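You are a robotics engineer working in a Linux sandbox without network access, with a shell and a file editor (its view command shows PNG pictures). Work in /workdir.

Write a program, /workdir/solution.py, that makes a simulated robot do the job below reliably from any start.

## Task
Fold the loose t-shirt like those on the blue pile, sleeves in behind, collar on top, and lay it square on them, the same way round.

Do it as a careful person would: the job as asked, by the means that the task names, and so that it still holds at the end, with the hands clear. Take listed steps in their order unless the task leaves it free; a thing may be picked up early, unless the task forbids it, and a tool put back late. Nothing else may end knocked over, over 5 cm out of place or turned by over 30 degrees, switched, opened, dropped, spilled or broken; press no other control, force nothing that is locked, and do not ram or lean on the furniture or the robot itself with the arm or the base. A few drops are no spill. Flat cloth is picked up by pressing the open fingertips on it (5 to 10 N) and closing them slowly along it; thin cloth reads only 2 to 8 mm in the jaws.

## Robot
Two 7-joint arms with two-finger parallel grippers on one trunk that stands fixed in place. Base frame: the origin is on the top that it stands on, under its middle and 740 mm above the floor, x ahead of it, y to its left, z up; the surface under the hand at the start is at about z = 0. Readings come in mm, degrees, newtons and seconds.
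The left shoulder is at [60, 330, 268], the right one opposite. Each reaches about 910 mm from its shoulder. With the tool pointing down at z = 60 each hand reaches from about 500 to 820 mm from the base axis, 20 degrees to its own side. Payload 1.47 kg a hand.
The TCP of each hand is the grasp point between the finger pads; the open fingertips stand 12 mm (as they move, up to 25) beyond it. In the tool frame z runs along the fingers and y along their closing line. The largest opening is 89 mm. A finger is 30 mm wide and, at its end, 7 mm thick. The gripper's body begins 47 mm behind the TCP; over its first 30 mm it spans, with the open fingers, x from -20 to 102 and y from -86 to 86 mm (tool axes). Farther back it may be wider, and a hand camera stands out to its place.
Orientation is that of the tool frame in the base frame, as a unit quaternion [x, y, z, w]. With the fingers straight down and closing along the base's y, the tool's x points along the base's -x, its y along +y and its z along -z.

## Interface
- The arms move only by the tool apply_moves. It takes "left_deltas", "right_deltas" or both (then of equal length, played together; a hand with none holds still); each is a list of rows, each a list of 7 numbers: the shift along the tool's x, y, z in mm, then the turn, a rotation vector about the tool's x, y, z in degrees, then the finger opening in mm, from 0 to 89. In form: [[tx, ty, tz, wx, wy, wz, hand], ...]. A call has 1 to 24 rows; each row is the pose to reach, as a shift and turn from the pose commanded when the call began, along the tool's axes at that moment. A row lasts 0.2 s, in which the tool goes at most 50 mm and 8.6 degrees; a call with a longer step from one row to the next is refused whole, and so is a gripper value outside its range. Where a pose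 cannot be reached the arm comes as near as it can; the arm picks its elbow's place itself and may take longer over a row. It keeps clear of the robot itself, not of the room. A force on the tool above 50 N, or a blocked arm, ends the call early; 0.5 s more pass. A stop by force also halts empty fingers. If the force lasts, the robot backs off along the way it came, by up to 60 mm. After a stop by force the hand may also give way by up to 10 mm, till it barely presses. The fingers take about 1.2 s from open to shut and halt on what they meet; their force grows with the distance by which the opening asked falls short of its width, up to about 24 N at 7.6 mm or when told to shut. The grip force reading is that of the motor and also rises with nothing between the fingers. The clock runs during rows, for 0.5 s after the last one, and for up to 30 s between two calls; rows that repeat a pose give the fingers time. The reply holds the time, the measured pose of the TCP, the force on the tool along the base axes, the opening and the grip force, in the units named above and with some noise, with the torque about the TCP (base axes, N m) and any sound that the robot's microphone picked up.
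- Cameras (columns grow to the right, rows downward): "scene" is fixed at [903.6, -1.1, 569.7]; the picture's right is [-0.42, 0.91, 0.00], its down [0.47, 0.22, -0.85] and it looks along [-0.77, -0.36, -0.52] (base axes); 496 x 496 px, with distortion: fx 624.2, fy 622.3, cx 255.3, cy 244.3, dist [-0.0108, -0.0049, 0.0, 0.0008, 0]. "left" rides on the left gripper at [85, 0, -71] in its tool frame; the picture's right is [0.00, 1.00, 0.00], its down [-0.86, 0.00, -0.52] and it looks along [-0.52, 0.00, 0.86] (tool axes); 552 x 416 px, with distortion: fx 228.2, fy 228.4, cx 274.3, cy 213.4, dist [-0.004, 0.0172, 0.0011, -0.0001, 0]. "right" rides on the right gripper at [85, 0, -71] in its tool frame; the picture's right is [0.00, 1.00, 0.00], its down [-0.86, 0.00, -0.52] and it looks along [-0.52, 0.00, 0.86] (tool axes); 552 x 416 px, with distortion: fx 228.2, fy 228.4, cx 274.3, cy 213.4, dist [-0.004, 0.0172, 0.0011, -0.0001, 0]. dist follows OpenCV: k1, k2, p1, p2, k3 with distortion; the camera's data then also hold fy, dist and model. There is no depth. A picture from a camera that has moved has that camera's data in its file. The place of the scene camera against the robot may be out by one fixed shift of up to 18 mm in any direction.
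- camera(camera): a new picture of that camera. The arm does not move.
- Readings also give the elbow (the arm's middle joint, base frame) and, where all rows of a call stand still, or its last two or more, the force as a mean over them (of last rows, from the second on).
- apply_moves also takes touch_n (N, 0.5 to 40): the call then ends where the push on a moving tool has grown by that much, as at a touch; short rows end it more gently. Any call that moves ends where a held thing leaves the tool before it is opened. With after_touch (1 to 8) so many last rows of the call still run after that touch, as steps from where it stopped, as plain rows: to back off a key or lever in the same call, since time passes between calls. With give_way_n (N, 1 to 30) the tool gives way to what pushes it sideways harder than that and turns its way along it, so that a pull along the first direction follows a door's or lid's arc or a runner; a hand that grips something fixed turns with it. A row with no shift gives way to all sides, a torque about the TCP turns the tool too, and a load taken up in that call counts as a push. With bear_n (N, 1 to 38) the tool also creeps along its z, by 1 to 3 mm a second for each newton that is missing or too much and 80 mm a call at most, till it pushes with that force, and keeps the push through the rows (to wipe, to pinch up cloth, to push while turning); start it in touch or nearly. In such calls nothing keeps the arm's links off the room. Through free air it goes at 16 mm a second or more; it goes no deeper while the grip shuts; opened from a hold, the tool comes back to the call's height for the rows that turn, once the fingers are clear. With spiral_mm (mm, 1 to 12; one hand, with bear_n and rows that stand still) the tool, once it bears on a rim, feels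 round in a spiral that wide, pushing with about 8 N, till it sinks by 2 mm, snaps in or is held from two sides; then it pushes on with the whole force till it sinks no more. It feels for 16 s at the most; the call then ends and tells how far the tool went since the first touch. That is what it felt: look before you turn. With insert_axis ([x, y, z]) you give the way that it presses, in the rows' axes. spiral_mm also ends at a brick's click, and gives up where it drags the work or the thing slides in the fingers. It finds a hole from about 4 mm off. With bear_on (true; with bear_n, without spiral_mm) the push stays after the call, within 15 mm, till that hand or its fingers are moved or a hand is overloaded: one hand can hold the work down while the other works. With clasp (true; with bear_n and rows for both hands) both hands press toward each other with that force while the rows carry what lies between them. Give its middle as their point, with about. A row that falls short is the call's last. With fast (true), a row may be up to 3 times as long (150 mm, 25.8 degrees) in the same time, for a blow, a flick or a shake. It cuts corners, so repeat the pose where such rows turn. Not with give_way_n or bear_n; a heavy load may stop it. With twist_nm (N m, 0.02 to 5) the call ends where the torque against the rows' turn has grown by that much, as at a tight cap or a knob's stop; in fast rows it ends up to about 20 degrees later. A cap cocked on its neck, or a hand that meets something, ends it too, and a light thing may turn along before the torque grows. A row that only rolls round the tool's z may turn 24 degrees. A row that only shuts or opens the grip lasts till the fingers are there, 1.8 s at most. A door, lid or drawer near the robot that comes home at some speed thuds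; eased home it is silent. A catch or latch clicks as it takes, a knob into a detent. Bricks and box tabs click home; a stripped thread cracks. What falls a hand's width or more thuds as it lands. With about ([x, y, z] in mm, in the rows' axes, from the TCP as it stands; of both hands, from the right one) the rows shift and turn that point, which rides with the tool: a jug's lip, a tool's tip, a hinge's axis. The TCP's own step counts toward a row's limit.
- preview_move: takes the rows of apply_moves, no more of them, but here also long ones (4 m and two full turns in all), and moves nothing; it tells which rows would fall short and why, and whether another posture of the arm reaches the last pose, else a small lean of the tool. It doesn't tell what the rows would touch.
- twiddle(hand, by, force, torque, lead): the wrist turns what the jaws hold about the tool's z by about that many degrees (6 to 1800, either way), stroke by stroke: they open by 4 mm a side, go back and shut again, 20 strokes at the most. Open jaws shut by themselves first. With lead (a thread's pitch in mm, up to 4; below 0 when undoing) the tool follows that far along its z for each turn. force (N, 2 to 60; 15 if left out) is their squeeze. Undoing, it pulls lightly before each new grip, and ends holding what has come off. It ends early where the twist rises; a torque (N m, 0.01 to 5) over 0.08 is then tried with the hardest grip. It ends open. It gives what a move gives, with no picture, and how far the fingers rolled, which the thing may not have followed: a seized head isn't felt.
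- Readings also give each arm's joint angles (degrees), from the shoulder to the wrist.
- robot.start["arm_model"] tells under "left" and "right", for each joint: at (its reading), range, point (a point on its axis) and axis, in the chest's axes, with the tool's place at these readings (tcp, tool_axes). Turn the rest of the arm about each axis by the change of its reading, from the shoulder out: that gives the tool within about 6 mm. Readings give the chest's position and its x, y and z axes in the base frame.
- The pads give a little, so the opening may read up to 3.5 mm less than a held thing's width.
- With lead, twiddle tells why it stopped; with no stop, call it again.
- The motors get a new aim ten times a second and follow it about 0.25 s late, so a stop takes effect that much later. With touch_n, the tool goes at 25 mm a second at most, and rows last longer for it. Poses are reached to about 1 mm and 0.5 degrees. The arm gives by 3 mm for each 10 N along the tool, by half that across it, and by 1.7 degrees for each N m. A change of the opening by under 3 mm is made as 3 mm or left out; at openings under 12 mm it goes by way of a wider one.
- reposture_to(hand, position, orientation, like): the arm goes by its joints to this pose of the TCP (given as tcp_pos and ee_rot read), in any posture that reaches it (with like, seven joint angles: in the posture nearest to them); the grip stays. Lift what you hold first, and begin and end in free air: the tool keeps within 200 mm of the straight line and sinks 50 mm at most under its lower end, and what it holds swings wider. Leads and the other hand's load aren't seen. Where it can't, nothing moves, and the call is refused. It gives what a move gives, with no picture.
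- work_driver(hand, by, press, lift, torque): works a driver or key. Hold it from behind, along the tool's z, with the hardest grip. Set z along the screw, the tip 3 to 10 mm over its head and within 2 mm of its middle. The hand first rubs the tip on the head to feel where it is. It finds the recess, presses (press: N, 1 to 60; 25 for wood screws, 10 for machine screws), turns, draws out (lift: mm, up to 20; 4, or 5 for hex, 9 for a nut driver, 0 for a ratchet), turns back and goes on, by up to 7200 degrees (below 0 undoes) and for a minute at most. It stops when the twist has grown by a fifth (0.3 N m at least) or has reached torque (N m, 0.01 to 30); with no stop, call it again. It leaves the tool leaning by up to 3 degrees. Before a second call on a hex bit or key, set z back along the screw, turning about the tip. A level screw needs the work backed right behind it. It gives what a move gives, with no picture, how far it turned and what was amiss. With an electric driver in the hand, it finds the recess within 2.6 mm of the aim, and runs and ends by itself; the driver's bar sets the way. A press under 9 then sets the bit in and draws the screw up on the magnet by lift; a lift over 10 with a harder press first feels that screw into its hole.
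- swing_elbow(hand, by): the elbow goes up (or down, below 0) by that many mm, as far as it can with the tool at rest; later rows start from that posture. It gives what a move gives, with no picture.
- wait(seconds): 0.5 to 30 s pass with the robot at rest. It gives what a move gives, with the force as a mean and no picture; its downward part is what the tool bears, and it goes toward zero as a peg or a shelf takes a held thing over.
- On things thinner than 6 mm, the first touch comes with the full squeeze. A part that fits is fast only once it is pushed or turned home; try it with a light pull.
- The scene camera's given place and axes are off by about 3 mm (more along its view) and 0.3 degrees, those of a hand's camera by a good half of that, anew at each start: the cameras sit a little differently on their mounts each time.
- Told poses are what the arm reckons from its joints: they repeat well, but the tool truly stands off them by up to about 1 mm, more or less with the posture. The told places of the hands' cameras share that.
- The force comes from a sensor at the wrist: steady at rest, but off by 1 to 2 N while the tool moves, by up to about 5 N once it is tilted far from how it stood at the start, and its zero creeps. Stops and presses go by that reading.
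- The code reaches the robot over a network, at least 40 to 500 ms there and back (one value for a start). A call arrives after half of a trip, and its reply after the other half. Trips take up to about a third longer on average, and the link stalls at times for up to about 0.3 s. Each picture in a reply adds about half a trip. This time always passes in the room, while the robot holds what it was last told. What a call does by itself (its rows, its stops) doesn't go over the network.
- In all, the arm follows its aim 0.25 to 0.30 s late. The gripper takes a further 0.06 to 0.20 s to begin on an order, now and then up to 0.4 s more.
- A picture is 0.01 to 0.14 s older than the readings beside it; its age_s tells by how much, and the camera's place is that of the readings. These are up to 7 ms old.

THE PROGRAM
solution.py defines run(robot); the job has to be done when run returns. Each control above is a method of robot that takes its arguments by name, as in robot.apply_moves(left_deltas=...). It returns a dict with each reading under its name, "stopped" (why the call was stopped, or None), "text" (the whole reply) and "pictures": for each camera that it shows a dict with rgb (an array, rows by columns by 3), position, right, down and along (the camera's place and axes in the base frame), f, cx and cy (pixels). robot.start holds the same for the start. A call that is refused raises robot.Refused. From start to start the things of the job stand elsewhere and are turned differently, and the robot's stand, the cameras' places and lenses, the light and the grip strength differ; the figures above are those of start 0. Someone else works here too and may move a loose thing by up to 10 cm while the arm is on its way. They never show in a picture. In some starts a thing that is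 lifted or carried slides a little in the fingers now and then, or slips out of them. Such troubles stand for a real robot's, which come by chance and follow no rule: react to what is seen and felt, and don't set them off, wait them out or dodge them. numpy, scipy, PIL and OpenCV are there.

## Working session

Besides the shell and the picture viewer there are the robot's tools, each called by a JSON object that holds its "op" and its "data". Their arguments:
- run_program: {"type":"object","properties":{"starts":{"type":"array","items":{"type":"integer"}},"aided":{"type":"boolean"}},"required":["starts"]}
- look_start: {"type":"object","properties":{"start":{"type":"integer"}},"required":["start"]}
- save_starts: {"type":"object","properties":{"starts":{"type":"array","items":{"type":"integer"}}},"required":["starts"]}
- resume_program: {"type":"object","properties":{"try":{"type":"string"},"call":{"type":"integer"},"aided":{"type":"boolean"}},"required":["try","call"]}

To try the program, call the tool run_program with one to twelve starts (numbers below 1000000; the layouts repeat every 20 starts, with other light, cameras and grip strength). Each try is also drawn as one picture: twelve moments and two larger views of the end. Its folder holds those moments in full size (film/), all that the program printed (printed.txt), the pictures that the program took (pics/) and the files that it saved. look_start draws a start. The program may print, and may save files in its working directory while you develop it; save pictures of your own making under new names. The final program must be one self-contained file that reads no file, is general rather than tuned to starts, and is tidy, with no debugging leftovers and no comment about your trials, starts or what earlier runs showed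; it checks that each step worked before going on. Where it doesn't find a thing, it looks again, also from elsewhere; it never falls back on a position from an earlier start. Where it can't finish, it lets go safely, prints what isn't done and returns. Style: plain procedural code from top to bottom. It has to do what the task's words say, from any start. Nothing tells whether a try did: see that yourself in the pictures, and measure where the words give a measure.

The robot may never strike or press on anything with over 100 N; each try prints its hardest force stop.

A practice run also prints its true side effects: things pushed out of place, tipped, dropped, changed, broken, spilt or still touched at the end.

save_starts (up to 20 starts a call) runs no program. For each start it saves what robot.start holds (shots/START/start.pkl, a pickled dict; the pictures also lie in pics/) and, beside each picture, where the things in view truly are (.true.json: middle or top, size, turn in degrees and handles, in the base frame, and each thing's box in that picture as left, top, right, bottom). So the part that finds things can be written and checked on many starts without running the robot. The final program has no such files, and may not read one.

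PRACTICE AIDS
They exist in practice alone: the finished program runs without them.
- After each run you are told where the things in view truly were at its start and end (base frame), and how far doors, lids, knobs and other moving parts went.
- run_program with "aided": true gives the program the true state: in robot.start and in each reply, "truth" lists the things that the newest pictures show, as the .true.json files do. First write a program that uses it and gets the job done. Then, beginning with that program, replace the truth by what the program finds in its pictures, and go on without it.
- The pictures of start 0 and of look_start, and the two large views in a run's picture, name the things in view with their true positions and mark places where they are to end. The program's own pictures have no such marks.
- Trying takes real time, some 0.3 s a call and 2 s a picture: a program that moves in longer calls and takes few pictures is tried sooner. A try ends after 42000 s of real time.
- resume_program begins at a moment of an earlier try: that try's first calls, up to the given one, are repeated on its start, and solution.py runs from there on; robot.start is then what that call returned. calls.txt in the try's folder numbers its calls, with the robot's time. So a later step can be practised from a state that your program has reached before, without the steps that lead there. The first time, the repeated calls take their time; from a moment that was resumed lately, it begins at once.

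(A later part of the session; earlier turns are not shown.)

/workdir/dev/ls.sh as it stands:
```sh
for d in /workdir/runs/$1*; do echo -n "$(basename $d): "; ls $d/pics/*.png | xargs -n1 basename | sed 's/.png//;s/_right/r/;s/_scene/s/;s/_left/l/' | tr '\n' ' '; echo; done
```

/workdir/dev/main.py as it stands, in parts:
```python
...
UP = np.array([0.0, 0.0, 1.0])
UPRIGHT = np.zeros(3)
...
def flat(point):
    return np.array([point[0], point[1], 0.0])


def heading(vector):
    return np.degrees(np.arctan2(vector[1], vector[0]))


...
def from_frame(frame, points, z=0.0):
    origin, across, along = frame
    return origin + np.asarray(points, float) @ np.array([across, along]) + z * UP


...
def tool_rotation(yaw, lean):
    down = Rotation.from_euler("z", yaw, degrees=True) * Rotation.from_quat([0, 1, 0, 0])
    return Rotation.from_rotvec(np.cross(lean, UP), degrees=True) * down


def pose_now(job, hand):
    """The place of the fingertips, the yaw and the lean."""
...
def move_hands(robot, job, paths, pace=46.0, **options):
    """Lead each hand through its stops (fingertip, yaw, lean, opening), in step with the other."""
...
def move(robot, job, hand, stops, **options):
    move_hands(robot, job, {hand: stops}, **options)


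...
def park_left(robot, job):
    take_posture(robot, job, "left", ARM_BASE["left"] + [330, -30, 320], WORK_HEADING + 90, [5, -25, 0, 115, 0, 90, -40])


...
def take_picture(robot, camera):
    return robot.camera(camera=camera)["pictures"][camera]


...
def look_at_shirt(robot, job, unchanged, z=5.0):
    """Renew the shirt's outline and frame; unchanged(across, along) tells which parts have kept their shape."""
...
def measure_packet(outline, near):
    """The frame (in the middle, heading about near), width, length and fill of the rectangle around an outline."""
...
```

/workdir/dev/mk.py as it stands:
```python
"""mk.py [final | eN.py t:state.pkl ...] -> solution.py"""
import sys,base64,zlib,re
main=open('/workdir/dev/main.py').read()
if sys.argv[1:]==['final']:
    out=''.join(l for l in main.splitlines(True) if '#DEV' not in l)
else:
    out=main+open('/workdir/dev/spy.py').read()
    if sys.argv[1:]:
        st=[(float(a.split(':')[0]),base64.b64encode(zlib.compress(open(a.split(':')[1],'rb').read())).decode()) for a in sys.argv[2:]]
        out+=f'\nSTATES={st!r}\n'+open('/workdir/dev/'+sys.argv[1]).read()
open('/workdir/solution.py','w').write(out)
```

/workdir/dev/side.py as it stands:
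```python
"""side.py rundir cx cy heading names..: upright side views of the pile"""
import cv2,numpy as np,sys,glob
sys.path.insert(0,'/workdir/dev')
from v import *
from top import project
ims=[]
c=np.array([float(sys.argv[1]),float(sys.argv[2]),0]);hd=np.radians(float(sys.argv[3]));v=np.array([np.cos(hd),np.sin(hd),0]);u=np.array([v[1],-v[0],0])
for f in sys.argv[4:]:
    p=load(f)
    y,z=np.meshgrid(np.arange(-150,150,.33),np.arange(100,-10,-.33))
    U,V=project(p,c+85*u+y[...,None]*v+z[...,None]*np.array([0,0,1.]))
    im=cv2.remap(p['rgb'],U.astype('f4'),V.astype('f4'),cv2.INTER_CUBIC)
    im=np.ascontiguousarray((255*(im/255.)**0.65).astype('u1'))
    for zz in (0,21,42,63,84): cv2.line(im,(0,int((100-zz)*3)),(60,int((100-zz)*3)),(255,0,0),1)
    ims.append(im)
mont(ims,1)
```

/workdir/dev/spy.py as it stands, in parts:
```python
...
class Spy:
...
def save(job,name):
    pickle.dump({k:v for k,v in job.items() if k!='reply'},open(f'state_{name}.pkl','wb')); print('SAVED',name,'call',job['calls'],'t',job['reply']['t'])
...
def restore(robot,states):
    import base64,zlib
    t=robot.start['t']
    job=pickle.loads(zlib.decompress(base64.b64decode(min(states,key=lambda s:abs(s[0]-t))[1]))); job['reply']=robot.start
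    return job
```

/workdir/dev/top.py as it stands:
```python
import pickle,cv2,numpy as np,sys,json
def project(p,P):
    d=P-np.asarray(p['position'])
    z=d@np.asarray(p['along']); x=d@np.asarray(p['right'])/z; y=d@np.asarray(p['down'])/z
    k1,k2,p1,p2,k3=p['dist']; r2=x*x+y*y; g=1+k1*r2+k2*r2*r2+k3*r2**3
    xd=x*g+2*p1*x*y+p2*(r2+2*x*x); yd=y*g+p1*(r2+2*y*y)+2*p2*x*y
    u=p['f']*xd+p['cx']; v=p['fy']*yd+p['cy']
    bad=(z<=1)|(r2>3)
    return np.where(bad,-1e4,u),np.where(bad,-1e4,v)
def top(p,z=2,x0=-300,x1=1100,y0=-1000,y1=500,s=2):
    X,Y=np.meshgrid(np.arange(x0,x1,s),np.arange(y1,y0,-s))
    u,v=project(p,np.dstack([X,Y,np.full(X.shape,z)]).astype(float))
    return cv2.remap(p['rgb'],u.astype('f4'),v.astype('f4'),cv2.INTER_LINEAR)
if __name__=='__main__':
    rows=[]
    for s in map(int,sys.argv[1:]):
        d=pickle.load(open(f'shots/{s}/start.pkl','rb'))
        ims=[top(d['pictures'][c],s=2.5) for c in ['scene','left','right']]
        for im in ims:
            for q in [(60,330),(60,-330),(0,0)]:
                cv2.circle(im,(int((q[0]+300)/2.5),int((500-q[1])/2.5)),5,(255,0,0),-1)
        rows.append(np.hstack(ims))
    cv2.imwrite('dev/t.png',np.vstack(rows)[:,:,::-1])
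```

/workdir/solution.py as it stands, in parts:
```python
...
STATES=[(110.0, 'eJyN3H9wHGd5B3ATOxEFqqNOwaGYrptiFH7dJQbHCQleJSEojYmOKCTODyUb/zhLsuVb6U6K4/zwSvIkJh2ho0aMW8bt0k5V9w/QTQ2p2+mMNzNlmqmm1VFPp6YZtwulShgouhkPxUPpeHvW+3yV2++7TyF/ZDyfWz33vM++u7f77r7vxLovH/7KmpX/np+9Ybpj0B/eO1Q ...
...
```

{"op": "resume_program", "data": {"try": "015_start4", "call": 54, "aided": true}}

```text
start 4: the program ran to its end; ended at 203 s after 43 calls; force stops 0; side effects: none; picture: runs/016_start4/film.png
truly, at the start (base frame, mm): blue t-shirt middle [484.0, -372.0, 2.0], its own corners (two of the hem, then the upper outer ends) [[477.0, -657.0, 2.0], [211.0, -456.0, 2.0], [352.0, -128.0, 3.0], [754.0, -433.0, 3.0]], the middle of its top edge [606.0, -210.0, 2.0], 100% lying open; folded blue t-shirt middle [204.0, -79.0, 31.0], turned 145.0 degrees; folded blue t-shirt middle [195.0, -89.0, 10.0], turned 143.0 degrees
truly, at the end (base frame, mm): blue t-shirt middle [214.0, -75.0, 56.0], its own corners (two of the hem, then the upper outer ends) [[195.0, -164.0, 50.0], [131.0, -136.0, 56.0], [227.0, -131.0, 63.0], [153.0, -78.0, 59.0]], the middle of its top edge [149.0, -164.0, 43.0], 26% lying open
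    t=168.1 l (426,139,61.2) Fz=-0.1 w=40.3 gf=0.1 q=[51, 44, 15, 79, -24, 64, 28] eb=238  
  edge offset -3.5 bare 0
 80 pinch         t=169.4 l (427,143,21.3) Fz=-0.1 w=40.3 gf=0.1 q=[51, 47, 14, 80, -25, 60, 29] eb=237  
 81 pinch         t=171.2 l (428,143,4.4) Fz=1.3 w=40.3 gf=1.1 q=[52, 49, 14, 79, -26, 59, 29] eb=234 stopped in row 6 (left hand): the force on the tool changed by as much 
 82 pinch         t=173.7 l (429,161,6.4) Fz=5.7 w=8.4 gf=26.0 q=[50, 48, 14, 82, -26, 57, 28] eb=243  
 83 lay_on_pile   t=177.1 l (430,197,269.9) Fz=-0.9 w=7.9 gf=24.9 q=[32, 26, 25, 76, -7, 74, 10] eb=293  
 83 lay_on_pile   t=177.1 r (560,191,273.1) Fz=-0.4 w=9.6 gf=20.0 q=[22, 14, -22, 88, 13, 94, 46] eb=-91  
 84 lay_on_pile   t=180.6 l (94,306,272.0) Fz=-0.4 w=7.9 gf=23.9 q=[21, -47, 10, 145, 13, 75, -9] eb=195  
 84 lay_on_pile   t=180.6 r (222,331,275.1) Fz=0.3 w=9.6 gf=19.4 q=[45, 17, -2, 84, 15, 88, 76] eb=-57  
## packet (201.1,96.7) hd=56.0 176x221 fill=0.93 top=34.0 edge=45.2,331.9 true pile (200.1,88.4) hd=55.0
## packet (200.2,95.6) hd=56.1 176x222 fill=0.93 top=34.0 edge=45.2,331.9 true pile (200.1,88.4) hd=55.0
 88 lay_on_pile   t=184.4 l (160,-28,263.9) Fz=-1.6 w=7.2 gf=23.0 q=[49, -29, 22, 149, 83, 45, -20] eb=262  
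 88 lay_on_pile   t=184.4 r (289,-3,263.9) Fz=0.6 w=8.4 gf=26.1 q=[43, -3, -2, 120, 0, 120, 74] eb=-155  
 89 lay_on_pile   t=190.3 l (124,150,54.1) Fz=-1.2 w=7.7 gf=23.8 q=[32, -2, 3, 162, 85, 55, -74] eb=283  
 89 lay_on_pile   t=190.3 r (253,176,54.6) Fz=3.7 w=8.4 gf=26.0 q=[48, 46, -4, 86, 6, 106, 76] eb=56  
 90 let_go        t=192.3 r (261,227,114.2) Fz=0.5 w=29.5 gf=0.1 q=[46, 45, -4, 74, 6, 113, 76] eb=53  
 90 let_go        t=192.3 l (107,196,115.2) Fz=-1.1 w=29.5 gf=0.0 q=[26, -24, 0, 166, 63, 59, -53] eb=253  
 91 take_posture  t=194.4 l (64,488,320.0) Fz=-0.7 w=29.5 gf=0.1 q=[10, -28, -4, 124, -2, 84, -38] eb=225  
 92 look_at_pile  t=196.6 r (177,102,290.3) Fz=0.3 w=88.8 gf=0.1 q=[66, -15, 7, 118, -10, 97, 118] eb=-218  
## packet (206.2,90.1) hd=54.4 184x223 fill=0.93 top=49.0 edge=45.2,331.9 true pile (200.1,88.4) hd=55.0
 94 finale        t=199.8 r (372,135,71.3) Fz=0.5 w=88.8 gf=0.1 q=[43, 17, -35, 127, 36, 78, 20] eb=-65  
## TRUE  top 81.0 c [(6, 9, 56)] corners [(91, -90, 47), (98, 95, 61), (-82, 98, 57), (-92, -88, 58)] own [(41, -75, 50), (-27, -89, 56), (49, -29, 63), (-42, -28, 59)] neck [(4, -101, 43)]
 96 finale        t=202.9 r (600,100,300.3) Fz=0.0 w=88.8 gf=0.1 q=[43, -12, -41, 110, -8, 79, 38] eb=-213
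```

```bash
cd /workdir; head -30 runs/016_start4/printed.txt | cut -c1-220; sh dev/ls.sh 016; python3 dev/w.py 016_4:zR1 S0 R3 L2 S1 pR-2 R-1 S-1 cols=4 s=0.8
```

```text
 55 pinch         t=113.6 r (564,-87,49.6) Fz=0.0 w=31.9 gf=0.1 q=[14, -19, -43, 161, -22, 35, 37] eb=-262  
  edge offset -9.0 bare 0
 57 pinch         t=114.8 r (564,-79,11.3) Fz=0.1 w=31.9 gf=0.1 q=[21, -8, -47, 161, -14, 25, 32] eb=-209  
 58 pinch         t=116.1 r (565,-78,5.4) Fz=3.3 w=31.9 gf=0.1 q=[22, -6, -48, 162, -11, 23, 30] eb=-202 stopped in row 4 (right hand): the force on the tool changed by as muc 
 59 pinch         t=122.9 r (566,-65,4.8) Fz=6.9 w=6.5 gf=9.7 q=[24, -4, -47, 160, -8, 23, 31] eb=-191  
 60 pinch_corners t=127.2 r (565,-64,12.6) Fz=3.8 w=4.8 gf=25.9 q=[15, 20, -43, 133, 24, 63, -1] eb=-91  
 60 pinch_corners t=127.2 l (399,-3,130.8) Fz=0.5 w=39.6 gf=0.0 q=[51, 44, 30, 71, -22, 71, 35] eb=224  
 61 pinch         t=129.2 l (420,-86,51.4) Fz=0.2 w=31.7 gf=0.1 q=[65, 64, 26, 46, -24, 74, 38] eb=157  
  edge offset -1.5 bare 0
 63 pinch         t=131.2 l (417,-85,10.0) Fz=0.0 w=31.7 gf=0.1 q=[65, 67, 25, 48, -24, 69, 38] eb=158  
 64 pinch         t=132.7 l (419,-86,4.0) Fz=1.7 w=31.7 gf=0.4 q=[65, 67, 25, 48, -25, 68, 39] eb=157 stopped in row 4 (left hand): the force on the tool changed by as much 
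 65 pinch         t=139.5 l (419,-73,3.3) Fz=7.8 w=6.0 gf=6.6 q=[63, 65, 25, 53, -25, 66, 39] eb=168  
 66 fold_in_half  t=145.1 l (424,294,15.5) Fz=-0.1 w=4.3 gf=25.7 q=[0, 45, 40, 105, 1, 30, -18] eb=420  
 66 fold_in_half  t=145.1 r (570,280,19.0) Fz=2.6 w=4.3 gf=25.9 q=[31, 57, -28, 65, 16, 88, 51] eb=68  
 67 let_go        t=147.3 r (580,295,97.7) Fz=0.0 w=29.5 gf=0.0 q=[30, 50, -28, 64, 16, 91, 50] eb=48  
 67 let_go        t=147.3 l (406,310,93.0) Fz=-0.4 w=30.5 gf=0.1 q=[-2, 31, 42, 109, 2, 36, -14] eb=389  
 68 take_posture  t=149.5 l (64,488,319.9) Fz=-0.2 w=30.5 gf=0.0 q=[10, -28, -4, 124, -2, 84, -38] eb=225  
 69 look_down     t=152.9 r (492,222,394.5) Fz=0.0 w=88.8 gf=0.1 q=[39, -11, -22, 100, 2, 80, -28] eb=-201  
## o=(504,-104) hd=46.4 fit=1.0 v=217..433 top=39.0 265:-99/90 315:-96/92 365:-95/96 415:-86/90
SAVED half call 71 t 152.9
## packet (494.7,221.7) hd=43.5 188x215 fill=0.95 top=None edge=45.2,331.9 true pile (200.1,88.4) hd=55.0
 72 pinch         t=157.1 r (558,133,61.1) Fz=-0.5 w=39.6 gf=0.1 q=[26, 2, -24, 144, 19, 26, 32] eb=-145  
  edge offset -3.0 bare 0
 74 pinch         t=158.2 r (557,136,21.0) Fz=0.0 w=39.6 gf=0.1 q=[25, 9, -21, 144, 32, 21, 22] eb=-107  
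 75 pinch         t=160.0 r (558,138,5.4) Fz=1.9 w=40.1 gf=1.0 q=[24, 12, -18, 143, 37, 19, 18] eb=-93 stopped in row 6 (right hand): the force on the tool changed by as muc 
 76 pinch         t=163.0 r (560,156,8.1) Fz=5.3 w=10.8 gf=22.2 q=[25, 14, -18, 141, 36, 19, 21] eb=-86  
 77 pinch_corners t=166.0 r (560,156,16.5) Fz=5.0 w=10.1 gf=20.2 q=[14, 31, -20, 110, 31, 67, 22] eb=-36  
 77 pinch_corners t=166.0 l (410,221,129.2) Fz=0.2 w=40.3 gf=0.0 q=[34, 31, 20, 89, -12, 63, 11] eb=294  
 78 pinch         t=168.1 l (426,139,61.2) Fz=-0.1 w=40.3 gf=0.1 q=[51, 44, 15, 79, -24, 64, 28] eb=238  
  edge offset -3.5 bare 0
016_start4: 072s 074r 082l 093r 094s 096r 103l 110r 111l 112s 119r 121r 124s 
```

View /workdir/dev/v.png

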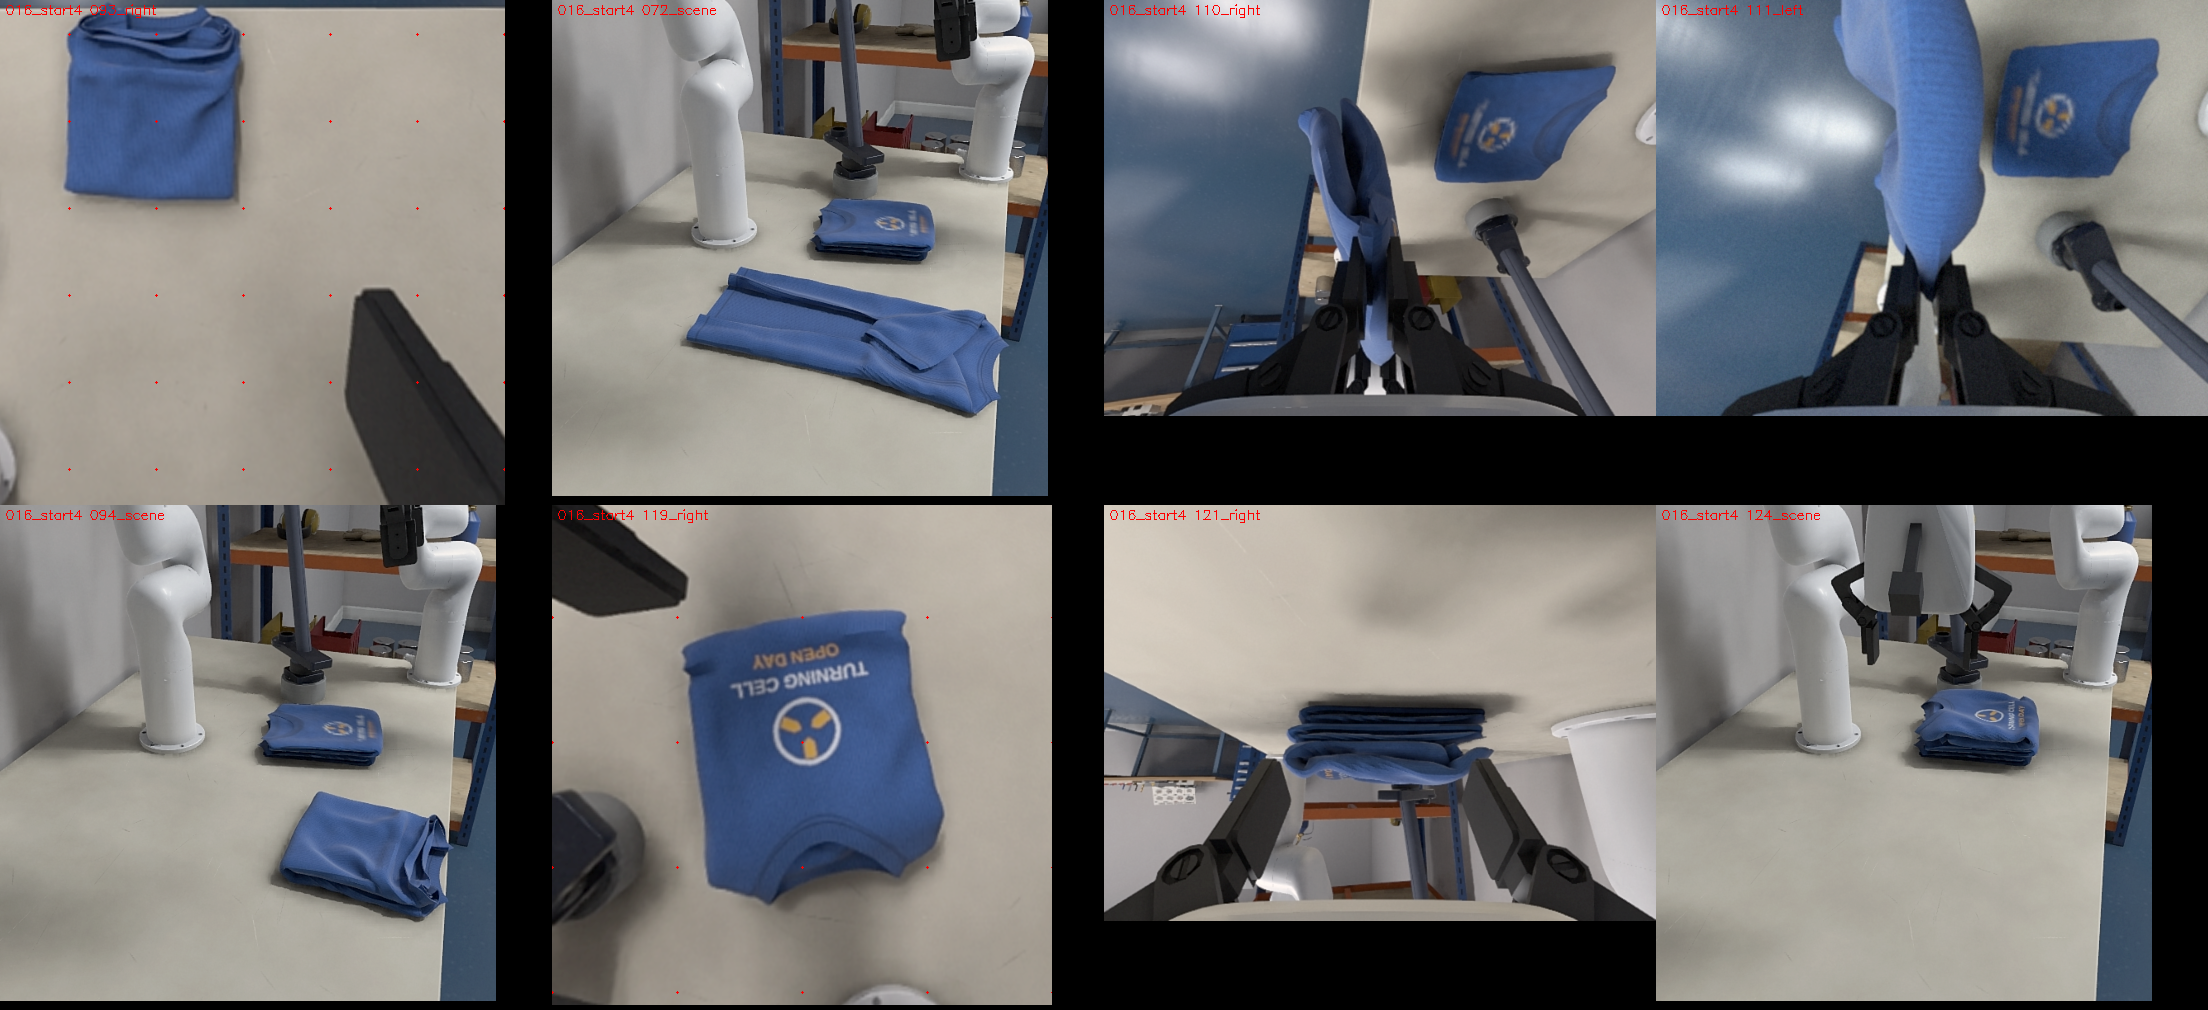

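```bash
cd /workdir; python3 dev/side.py 204 -79 55 runs/016_start4/pics/121_right.png; cp dev/v.png dev/v1.png; python3 - <<'E'
import cv2,numpy as np
a=cv2.imread('/workdir/dev/v1.png')
s=cv2.imread('/workdir/runs/016_start4/pics/094_scene.png')[270:440,250:470];s=cv2.resize(s,None,fx=3,fy=3,interpolation=cv2.INTER_CUBIC)
t=cv2.imread('/workdir/runs/016_start4/pics/124_scene.png')[160:290,230:400];t=cv2.resize(t,None,fx=3.9,fy=3.9,interpolation=cv2.INTER_CUBIC)
H=max(s.shape[0],t.shape[0]);r=np.hstack([np.pad(i,((0,H-i.shape[0]),(0,0),(0,0))) for i in (s,t)])
W=max(r.shape[1],a.shape[1]);cv2.imwrite('/workdir/dev/v.png',np.vstack([np.pad(i,((0,0),(0,W-i.shape[1]),(0,0))) for i in (r,a)]))
E
```

```text
(no output)
```

View /workdir/dev/v.png

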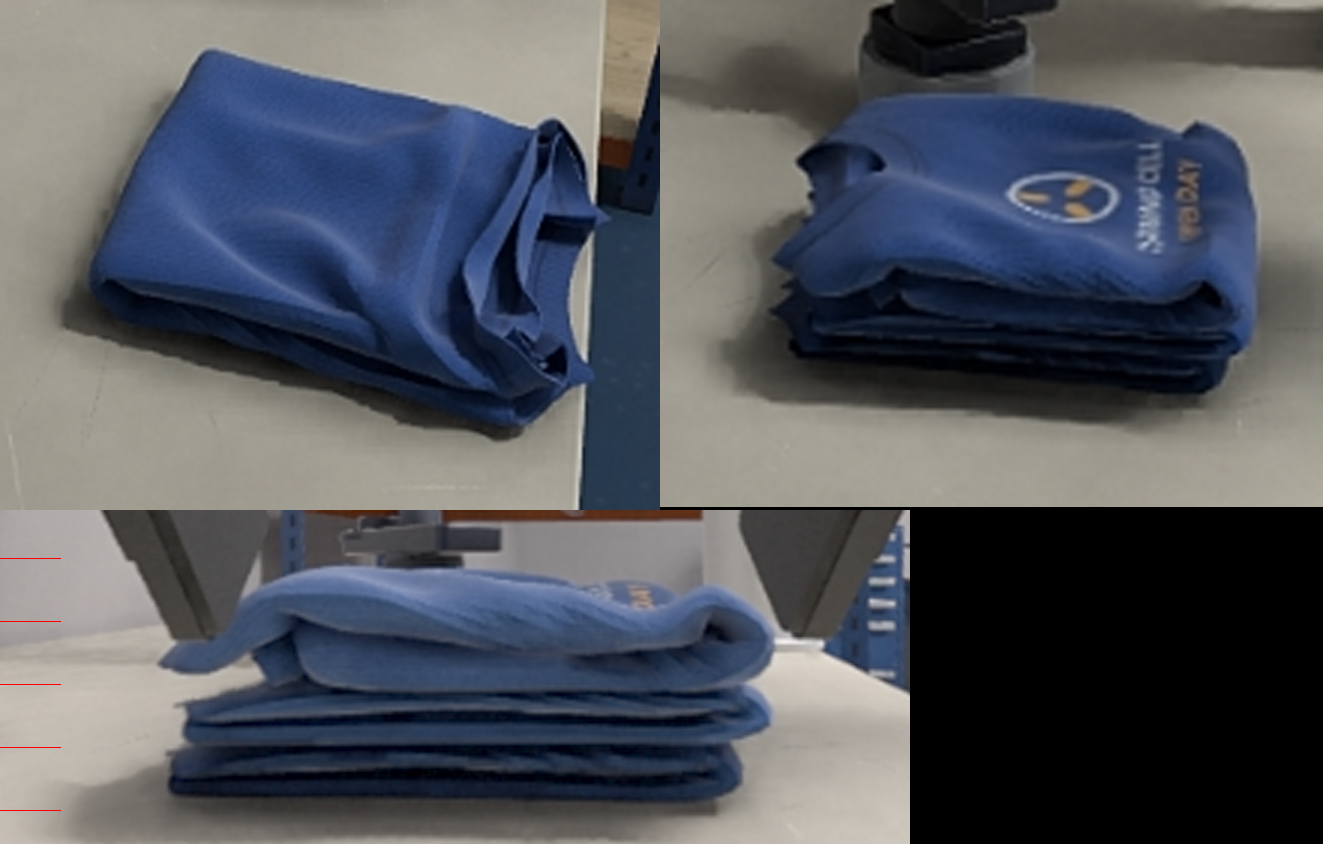

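```bash
cd /workdir; grep -n -A16 "def release_both" dev/core.py dev/devlib.py | cut -c1-220; cat dev/e8.py | cut -c1-220 | head -50; grep -E "arc|rel|open|sweep|off" runs/010_start13/printed.txt | cut -c1-170 | head -20; sh dev/ls.sh 010
```

```text
dev/core.py:324:def release_both(robot, job, way, opening=30):
dev/core.py-325-    """Open with the lower fingers at rest and draw back along the fingers."""
dev/core.py-326-    paths = {}
dev/core.py-327-    for hand in ("left", "right"):
dev/core.py-328-        tip, (yaw, lean) = tip_now(job, hand), stance_now(job, hand)
dev/core.py-329-        _, closing, fingers = tool_rotation(yaw, lean).as_matrix().T
dev/core.py-330-        lift = closing * np.sign(closing[2]) * opening / 2
dev/core.py-331-        paths[hand] = [(tip + lift / 2, yaw, lean, opening / 2), (tip + lift, yaw, lean, opening),
dev/core.py-332-                       (tip + lift - 25 * fingers + 8 * way, yaw, lean, opening), (tip + lift - 80 * fingers, yaw, lean, opening)]
dev/core.py-333-    move_hands(robot, job, paths, pace=14, tag="release")
def run(robot):
    t0=time.time()
    job=restore(robot,STATES);shirt=job['shirt']
    L=to_frame(shirt['frame'],shirt['outline']); row=L[np.abs(L[:,1]-210)<3,0]; mid=(row.min()+row.max())/2
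    target=make_frame(T(495,-100),43)
    slide(robot,job,from_frame(shirt['frame'],[mid,210]),heading(shirt['frame'][2])+180,from_frame(target,[0,210]),43+180,8)
    job['view_spot']=T(520,100)
    look_at_shirt(robot,job,lambda u,v:v<400)
    save(job,'slid')
    fr=shirt['frame'];o,u,v=fr;yaw=heading(v)+90
    L=to_frame(fr,shirt['outline']); row=L[np.abs(L[:,1]-22)<3,0]
    us={'right':row.max()-24,'left':row.min()+24}
    hem={h:L[(np.abs(L[:,0]-x)<10)&(L[:,1]<100),1].mean() for h,x in us.items()}
    print(us,hem)
    pinch(robot,job,from_frame(fr,[us['right'],hem['right']]),-v,yaw,32,6)
    move_hands(robot,job,{'right':[(tip_now(job)+6*UP,yaw,-10*u,0),(tip_now(job)+8*UP,yaw,-28*u,0)],'left':[(T(200,350,280),60,UPRIGHT,32),(T(330,150,200),yaw,UPRIGHT,32)]},tag='room')
    pinch(robot,job,from_frame(fr,[us['left'],hem['left']]),-v,yaw,32,6,hand='left')
    save(job,'held')
    take_picture(robot,'scene')
    st={h:tip_now(job,h) for h in us};S={h:to_frame(fr,st[h]) for h in us}
    lean0={'right':-28*u,'left':UPRIGHT};lean1={'right':-8*u-25*v,'left':15*u-25*v}
    def path(h,parts):
        goal=from_frame(fr,[S[h][0],382+hem[h]*-1],20);out=[]
        for p in parts:
            e=(p+(1-np.cos(np.pi*p))/2)/2
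            out.append((st[h]+e*(goal-st[h])+150*np.sin(np.pi*p)*UP,yaw,lean0[h]+p*(lean1[h]-lean0[h]),0))
        return out
    P=np.arange(1,25)/24
    for seg in (P[:12],P[12:18],P[18:]):
        move_hands(robot,job,{h:path(h,seg) for h in us},tag='swing')
        take_picture(robot,'scene');take_picture(robot,'right');take_picture(robot,'left')
    out={}
    for h in us:
        tip=tip_now(job,h);R=tool_rotation(yaw,lean1[h]);y=R.apply([0,1,0]);y=y*np.sign(y@UP);z=R.apply([0,0,1])
        out[h]=[(tip+7*y,yaw,lean1[h],14),(tip+14*y,yaw,lean1[h],28),(tip+14*y-25*z+8*v,yaw,lean1[h],28),(tip+14*y-80*z,yaw,lean1[h],28)]
    move_hands(robot,job,out,pace=14,tag='release')
    move(robot,job,[(T(250,330,280),yaw,UPRIGHT,32)],hand='left',tag='Laway')
    look_at_shirt(robot,job,lambda u,v:v>260,z=10)
    save(job,'half')
    print(time.time()-t0)
  edge offset 1.0
  edge offset -3.5
release  t=112.2 r ab=(603,299,98.4) Fz=-0.1 w=27.5 gf=0.0 q=[13, 66, 2, 32, -7, 108, 61] eb=55 
release  t=112.2 l ab=(419,317,96.0) Fz=0.1 w=28.6 gf=0.0 q=[-24, 61, 72, 101, -38, 49, 7] eb=503 
010_start13: 051s 059r 060s 062r 067r 071l 076l 077s 079s 080r 081l 083s 084r 085l 087s 088r 089l 094r 095s 
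```

```bash
cd /workdir; sed -n '64,68p' runs/016_start4/calls.txt; cat > dev/e14.py <<'E'
def sweep(robot,job,way,floor):
    paths={}
    for hand in job["holding"]:
        tip,yaw,lean=pose_now(job,hand)
        _,closing,fingers=tool_rotation(yaw,lean).as_matrix().T
        opened=tip-15*closing*np.sign(closing@way)
        side=lean-(lean@way)*way
        over=flat(tip)+(floor+12)*UP
        paths[hand]=[((tip+opened)/2,yaw,lean,15),(opened,yaw,lean,30),(over+6*way,yaw,side-8*way,30),(over+36*way,yaw,side,30),
                     (over+40*way-11*UP,yaw,side,30),(over+40*way-11*UP,yaw,side,30),(over+40*way+60*UP,yaw,side,30)]
    job["holding"]=[]
    move_hands(robot,job,paths,pace=14)
def profile(robot,job,fr):
    o,u,v=fr;yaw=heading(v)+90
    move(robot,job,'right',[(from_frame(fr,[190,0],130),yaw,-20*u,89),(from_frame(fr,[175,-10],40),yaw,-42*u,89)])
    take_picture(robot,'right');take_picture(robot,'scene');print('## top',job['truth'][('blue t-shirt',False)]['top_z'],o,heading(v))
    move(robot,job,'right',[(from_frame(fr,[190,0],130),yaw,-20*u,44)])
def pat(robot,job,spot,yaw,f,op=44):
    move(robot,job,'right',[(spot+45*UP,yaw,UPRIGHT,op),(spot+24*UP,yaw,UPRIGHT,op)])
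    move(robot,job,'right',[(spot,yaw,UPRIGHT,op)],pace=5,touch_n=f)
    move(robot,job,'right',[(spot+45*UP,yaw,UPRIGHT,op)])
def run(robot):
    job=restore(robot,STATES);robot=Spy(robot,job);job['holding']=['left','right']
    shirt=job['shirt']
    sweep(robot,job,shirt['frame'][2],12)
    park_left(robot, job)
    look_at_shirt(robot, job, lambda across, along: along > 0.6 * shirt["length"], z=10)
    save(job,'half')
    p=measure_packet(shirt["outline"], heading(shirt["frame"][2]));fr=p['frame'];yaw=heading(fr[2])+90
    profile(robot,job,fr)
    for y in (50,-30):
        pat(robot,job,from_frame(fr,[p['width']/2-12,y],0),yaw,15)
    profile(robot,job,fr)
    for y in (50,-30):
        pat(robot,job,from_frame(fr,[p['width']/2-30,y],0),yaw+90,15)
    profile(robot,job,fr)
E
python3 dev/mk.py e14.py 110:runs/015_start4/state_slid.pkl
```

```text
64 132.7 s apply_moves
65 139.5 s apply_moves
66 145.1 s apply_moves
67 147.3 s apply_moves
68 149.5 s reposture_to
```

{"op": "resume_program", "data": {"try": "016_start4", "call": 66, "aided": true}}

```text
start 4: the program ran to its end; ended at 192 s after 29 calls; force stops 0; side effects: none; picture: runs/017_start4/film.png
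truly, at the start (base frame, mm): blue t-shirt middle [484.0, -372.0, 2.0], its own corners (two of the hem, then the upper outer ends) [[477.0, -657.0, 2.0], [211.0, -456.0, 2.0], [352.0, -128.0, 3.0], [754.0, -433.0, 3.0]], the middle of its top edge [606.0, -210.0, 2.0], 100% lying open; folded blue t-shirt middle [204.0, -79.0, 31.0], turned 145.0 degrees; folded blue t-shirt middle [195.0, -89.0, 10.0], turned 143.0 degrees
truly, at the end (base frame, mm): blue t-shirt middle [503.0, -200.0, 11.0], its own corners (two of the hem, then the upper outer ends) [[620.0, -164.0, 21.0], [559.0, -96.0, 5.0], [557.0, -215.0, 10.0], [484.0, -146.0, 9.0]], the middle of its top edge [578.0, -125.0, 2.0], 28% lying open
       t=149.0 r (571,319,84.1) Fz=0.3 w=29.5 gf=0.0 q=[34, 36, -28, 89, 25, 64, 43] eb=12  
 56 take_posture  t=151.0 l (64,488,320.7) Fz=-0.6 w=30.5 gf=0.0 q=[10, -29, -4, 124, -2, 84, -38] eb=226  
 57 look_down     t=154.5 r (491,223,395.3) Fz=0.2 w=88.8 gf=0.1 q=[38, -11, -21, 100, 2, 80, -28] eb=-202  
## o=(511,-105) hd=47.5 fit=1.1 v=216..435 top=34.0 215:56/79 265:-99/89 315:-97/92 365:-94/94 415:-84/92
SAVED half call 59 t 154.5
 60 profile       t=160.1 r (670,208,40.4) Fz=0.5 w=88.8 gf=0.0 q=[-2, 69, -23, 43, 42, 109, 27] eb=-9  
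## top 34.0 [ 506.  -193.9    0. ] 44.20419380057591
 63 profile       t=161.8 r (685,218,129.8) Fz=-0.3 w=43.9 gf=0.1 q=[16, 44, -35, 71, 34, 90, 26] eb=1  
 64 pat           t=163.4 r (577,269,24.2) Fz=0.4 w=43.9 gf=0.0 q=[47, 36, -39, 108, 30, 47, 38] eb=16  
 65 pat           t=165.7 r (579,272,6.4) Fz=12.1 w=43.7 gf=1.5 q=[45, 38, -37, 108, 32, 45, 36] eb=23  
 66 pat           t=167.3 r (577,267,37.2) Fz=0.3 w=42.7 gf=0.0 q=[47, 34, -40, 108, 28, 49, 39] eb=9  
 67 pat           t=168.6 r (577,190,23.8) Fz=0.2 w=42.7 gf=0.0 q=[48, 26, -42, 124, 27, 40, 33] eb=-28  
 68 pat           t=170.2 r (578,191,6.8) Fz=13.3 w=43.9 gf=2.0 q=[47, 29, -41, 123, 31, 38, 31] eb=-14  
 69 pat           t=171.0 r (575,187,38.3) Fz=0.2 w=42.7 gf=0.2 q=[51, 24, -45, 124, 26, 41, 34] eb=-36  
 70 profile       t=173.4 r (670,209,40.7) Fz=0.4 w=88.8 gf=0.1 q=[-2, 69, -24, 43, 42, 109, 27] eb=-8  
## top 33.0 [ 506.  -193.9    0. ] 44.20419380057591
 73 profile       t=175.2 r (685,217,130.5) Fz=0.2 w=43.7 gf=0.0 q=[17, 45, -36, 71, 35, 90, 25] eb=2  
 74 pat           t=179.0 r (559,270,22.7) Fz=0.1 w=43.7 gf=0.0 q=[35, 30, -23, 111, 17, 43, -42] eb=-9  
 75 pat           t=180.7 r (562,272,5.3) Fz=9.8 w=44.4 gf=1.8 q=[36, 33, -24, 111, 20, 40, -44] eb=0  
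 76 pat           t=181.5 r (558,268,39.4) Fz=0.2 w=43.7 gf=0.0 q=[37, 28, -25, 111, 17, 45, -42] eb=-16  
 77 pat           t=182.9 r (559,189,24.1) Fz=0.3 w=43.7 gf=0.0 q=[35, 20, -27, 127, 15, 36, -47] eb=-54  
 78 pat           t=184.5 r (560,192,6.6) Fz=11.9 w=44.4 gf=2.0 q=[34, 22, -25, 127, 17, 34, -48] eb=-42  
 79 pat           t=185.5 r (557,188,38.9) Fz=0.3 w=43.7 gf=0.1 q=[36, 17, -28, 127, 12, 38, -44] eb=-65  
 80 profile       t=189.9 r (670,209,39.4) Fz=0.2 w=88.3 gf=0.0 q=[-2, 69, -24, 43, 42, 109, 27] eb=-8  
## top 32.0 [ 506.  -193.9    0. ] 44.20419380057591
 83 profile       t=191.7 r (685,219,131.2) Fz=0.4 w=43.7 gf=0.0 q=[17, 45, -37, 70, 35, 91, 25] eb=4
```

```bash
cd /workdir; sh dev/ls.sh 017; R=$(ls runs/017_start4/pics/*_right.png | tail -3); python3 dev/side.py 506 -194 44 $R; cp dev/v.png dev/v1.png; python3 - <<'E'
import cv2,numpy as np,glob
a=cv2.imread('/workdir/dev/v1.png');a=np.vstack([a[i*334+120:(i+1)*334] for i in range(3)])
S=sorted(glob.glob('/workdir/runs/017_start4/pics/*scene.png'))
s=cv2.imread(S[-4])[270:440,250:470];s=cv2.resize(s,None,fx=3,fy=3,interpolation=cv2.INTER_CUBIC)
H=max(s.shape[0],a.shape[0]);cv2.imwrite('/workdir/dev/v.png',np.hstack([np.pad(i,((0,H-i.shape[0]),(0,0),(0,0))) for i in (s,a)]))
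E
```

```text
017_start4: 095r 096s 098r 099s 109r 110s 120r 121s 
```

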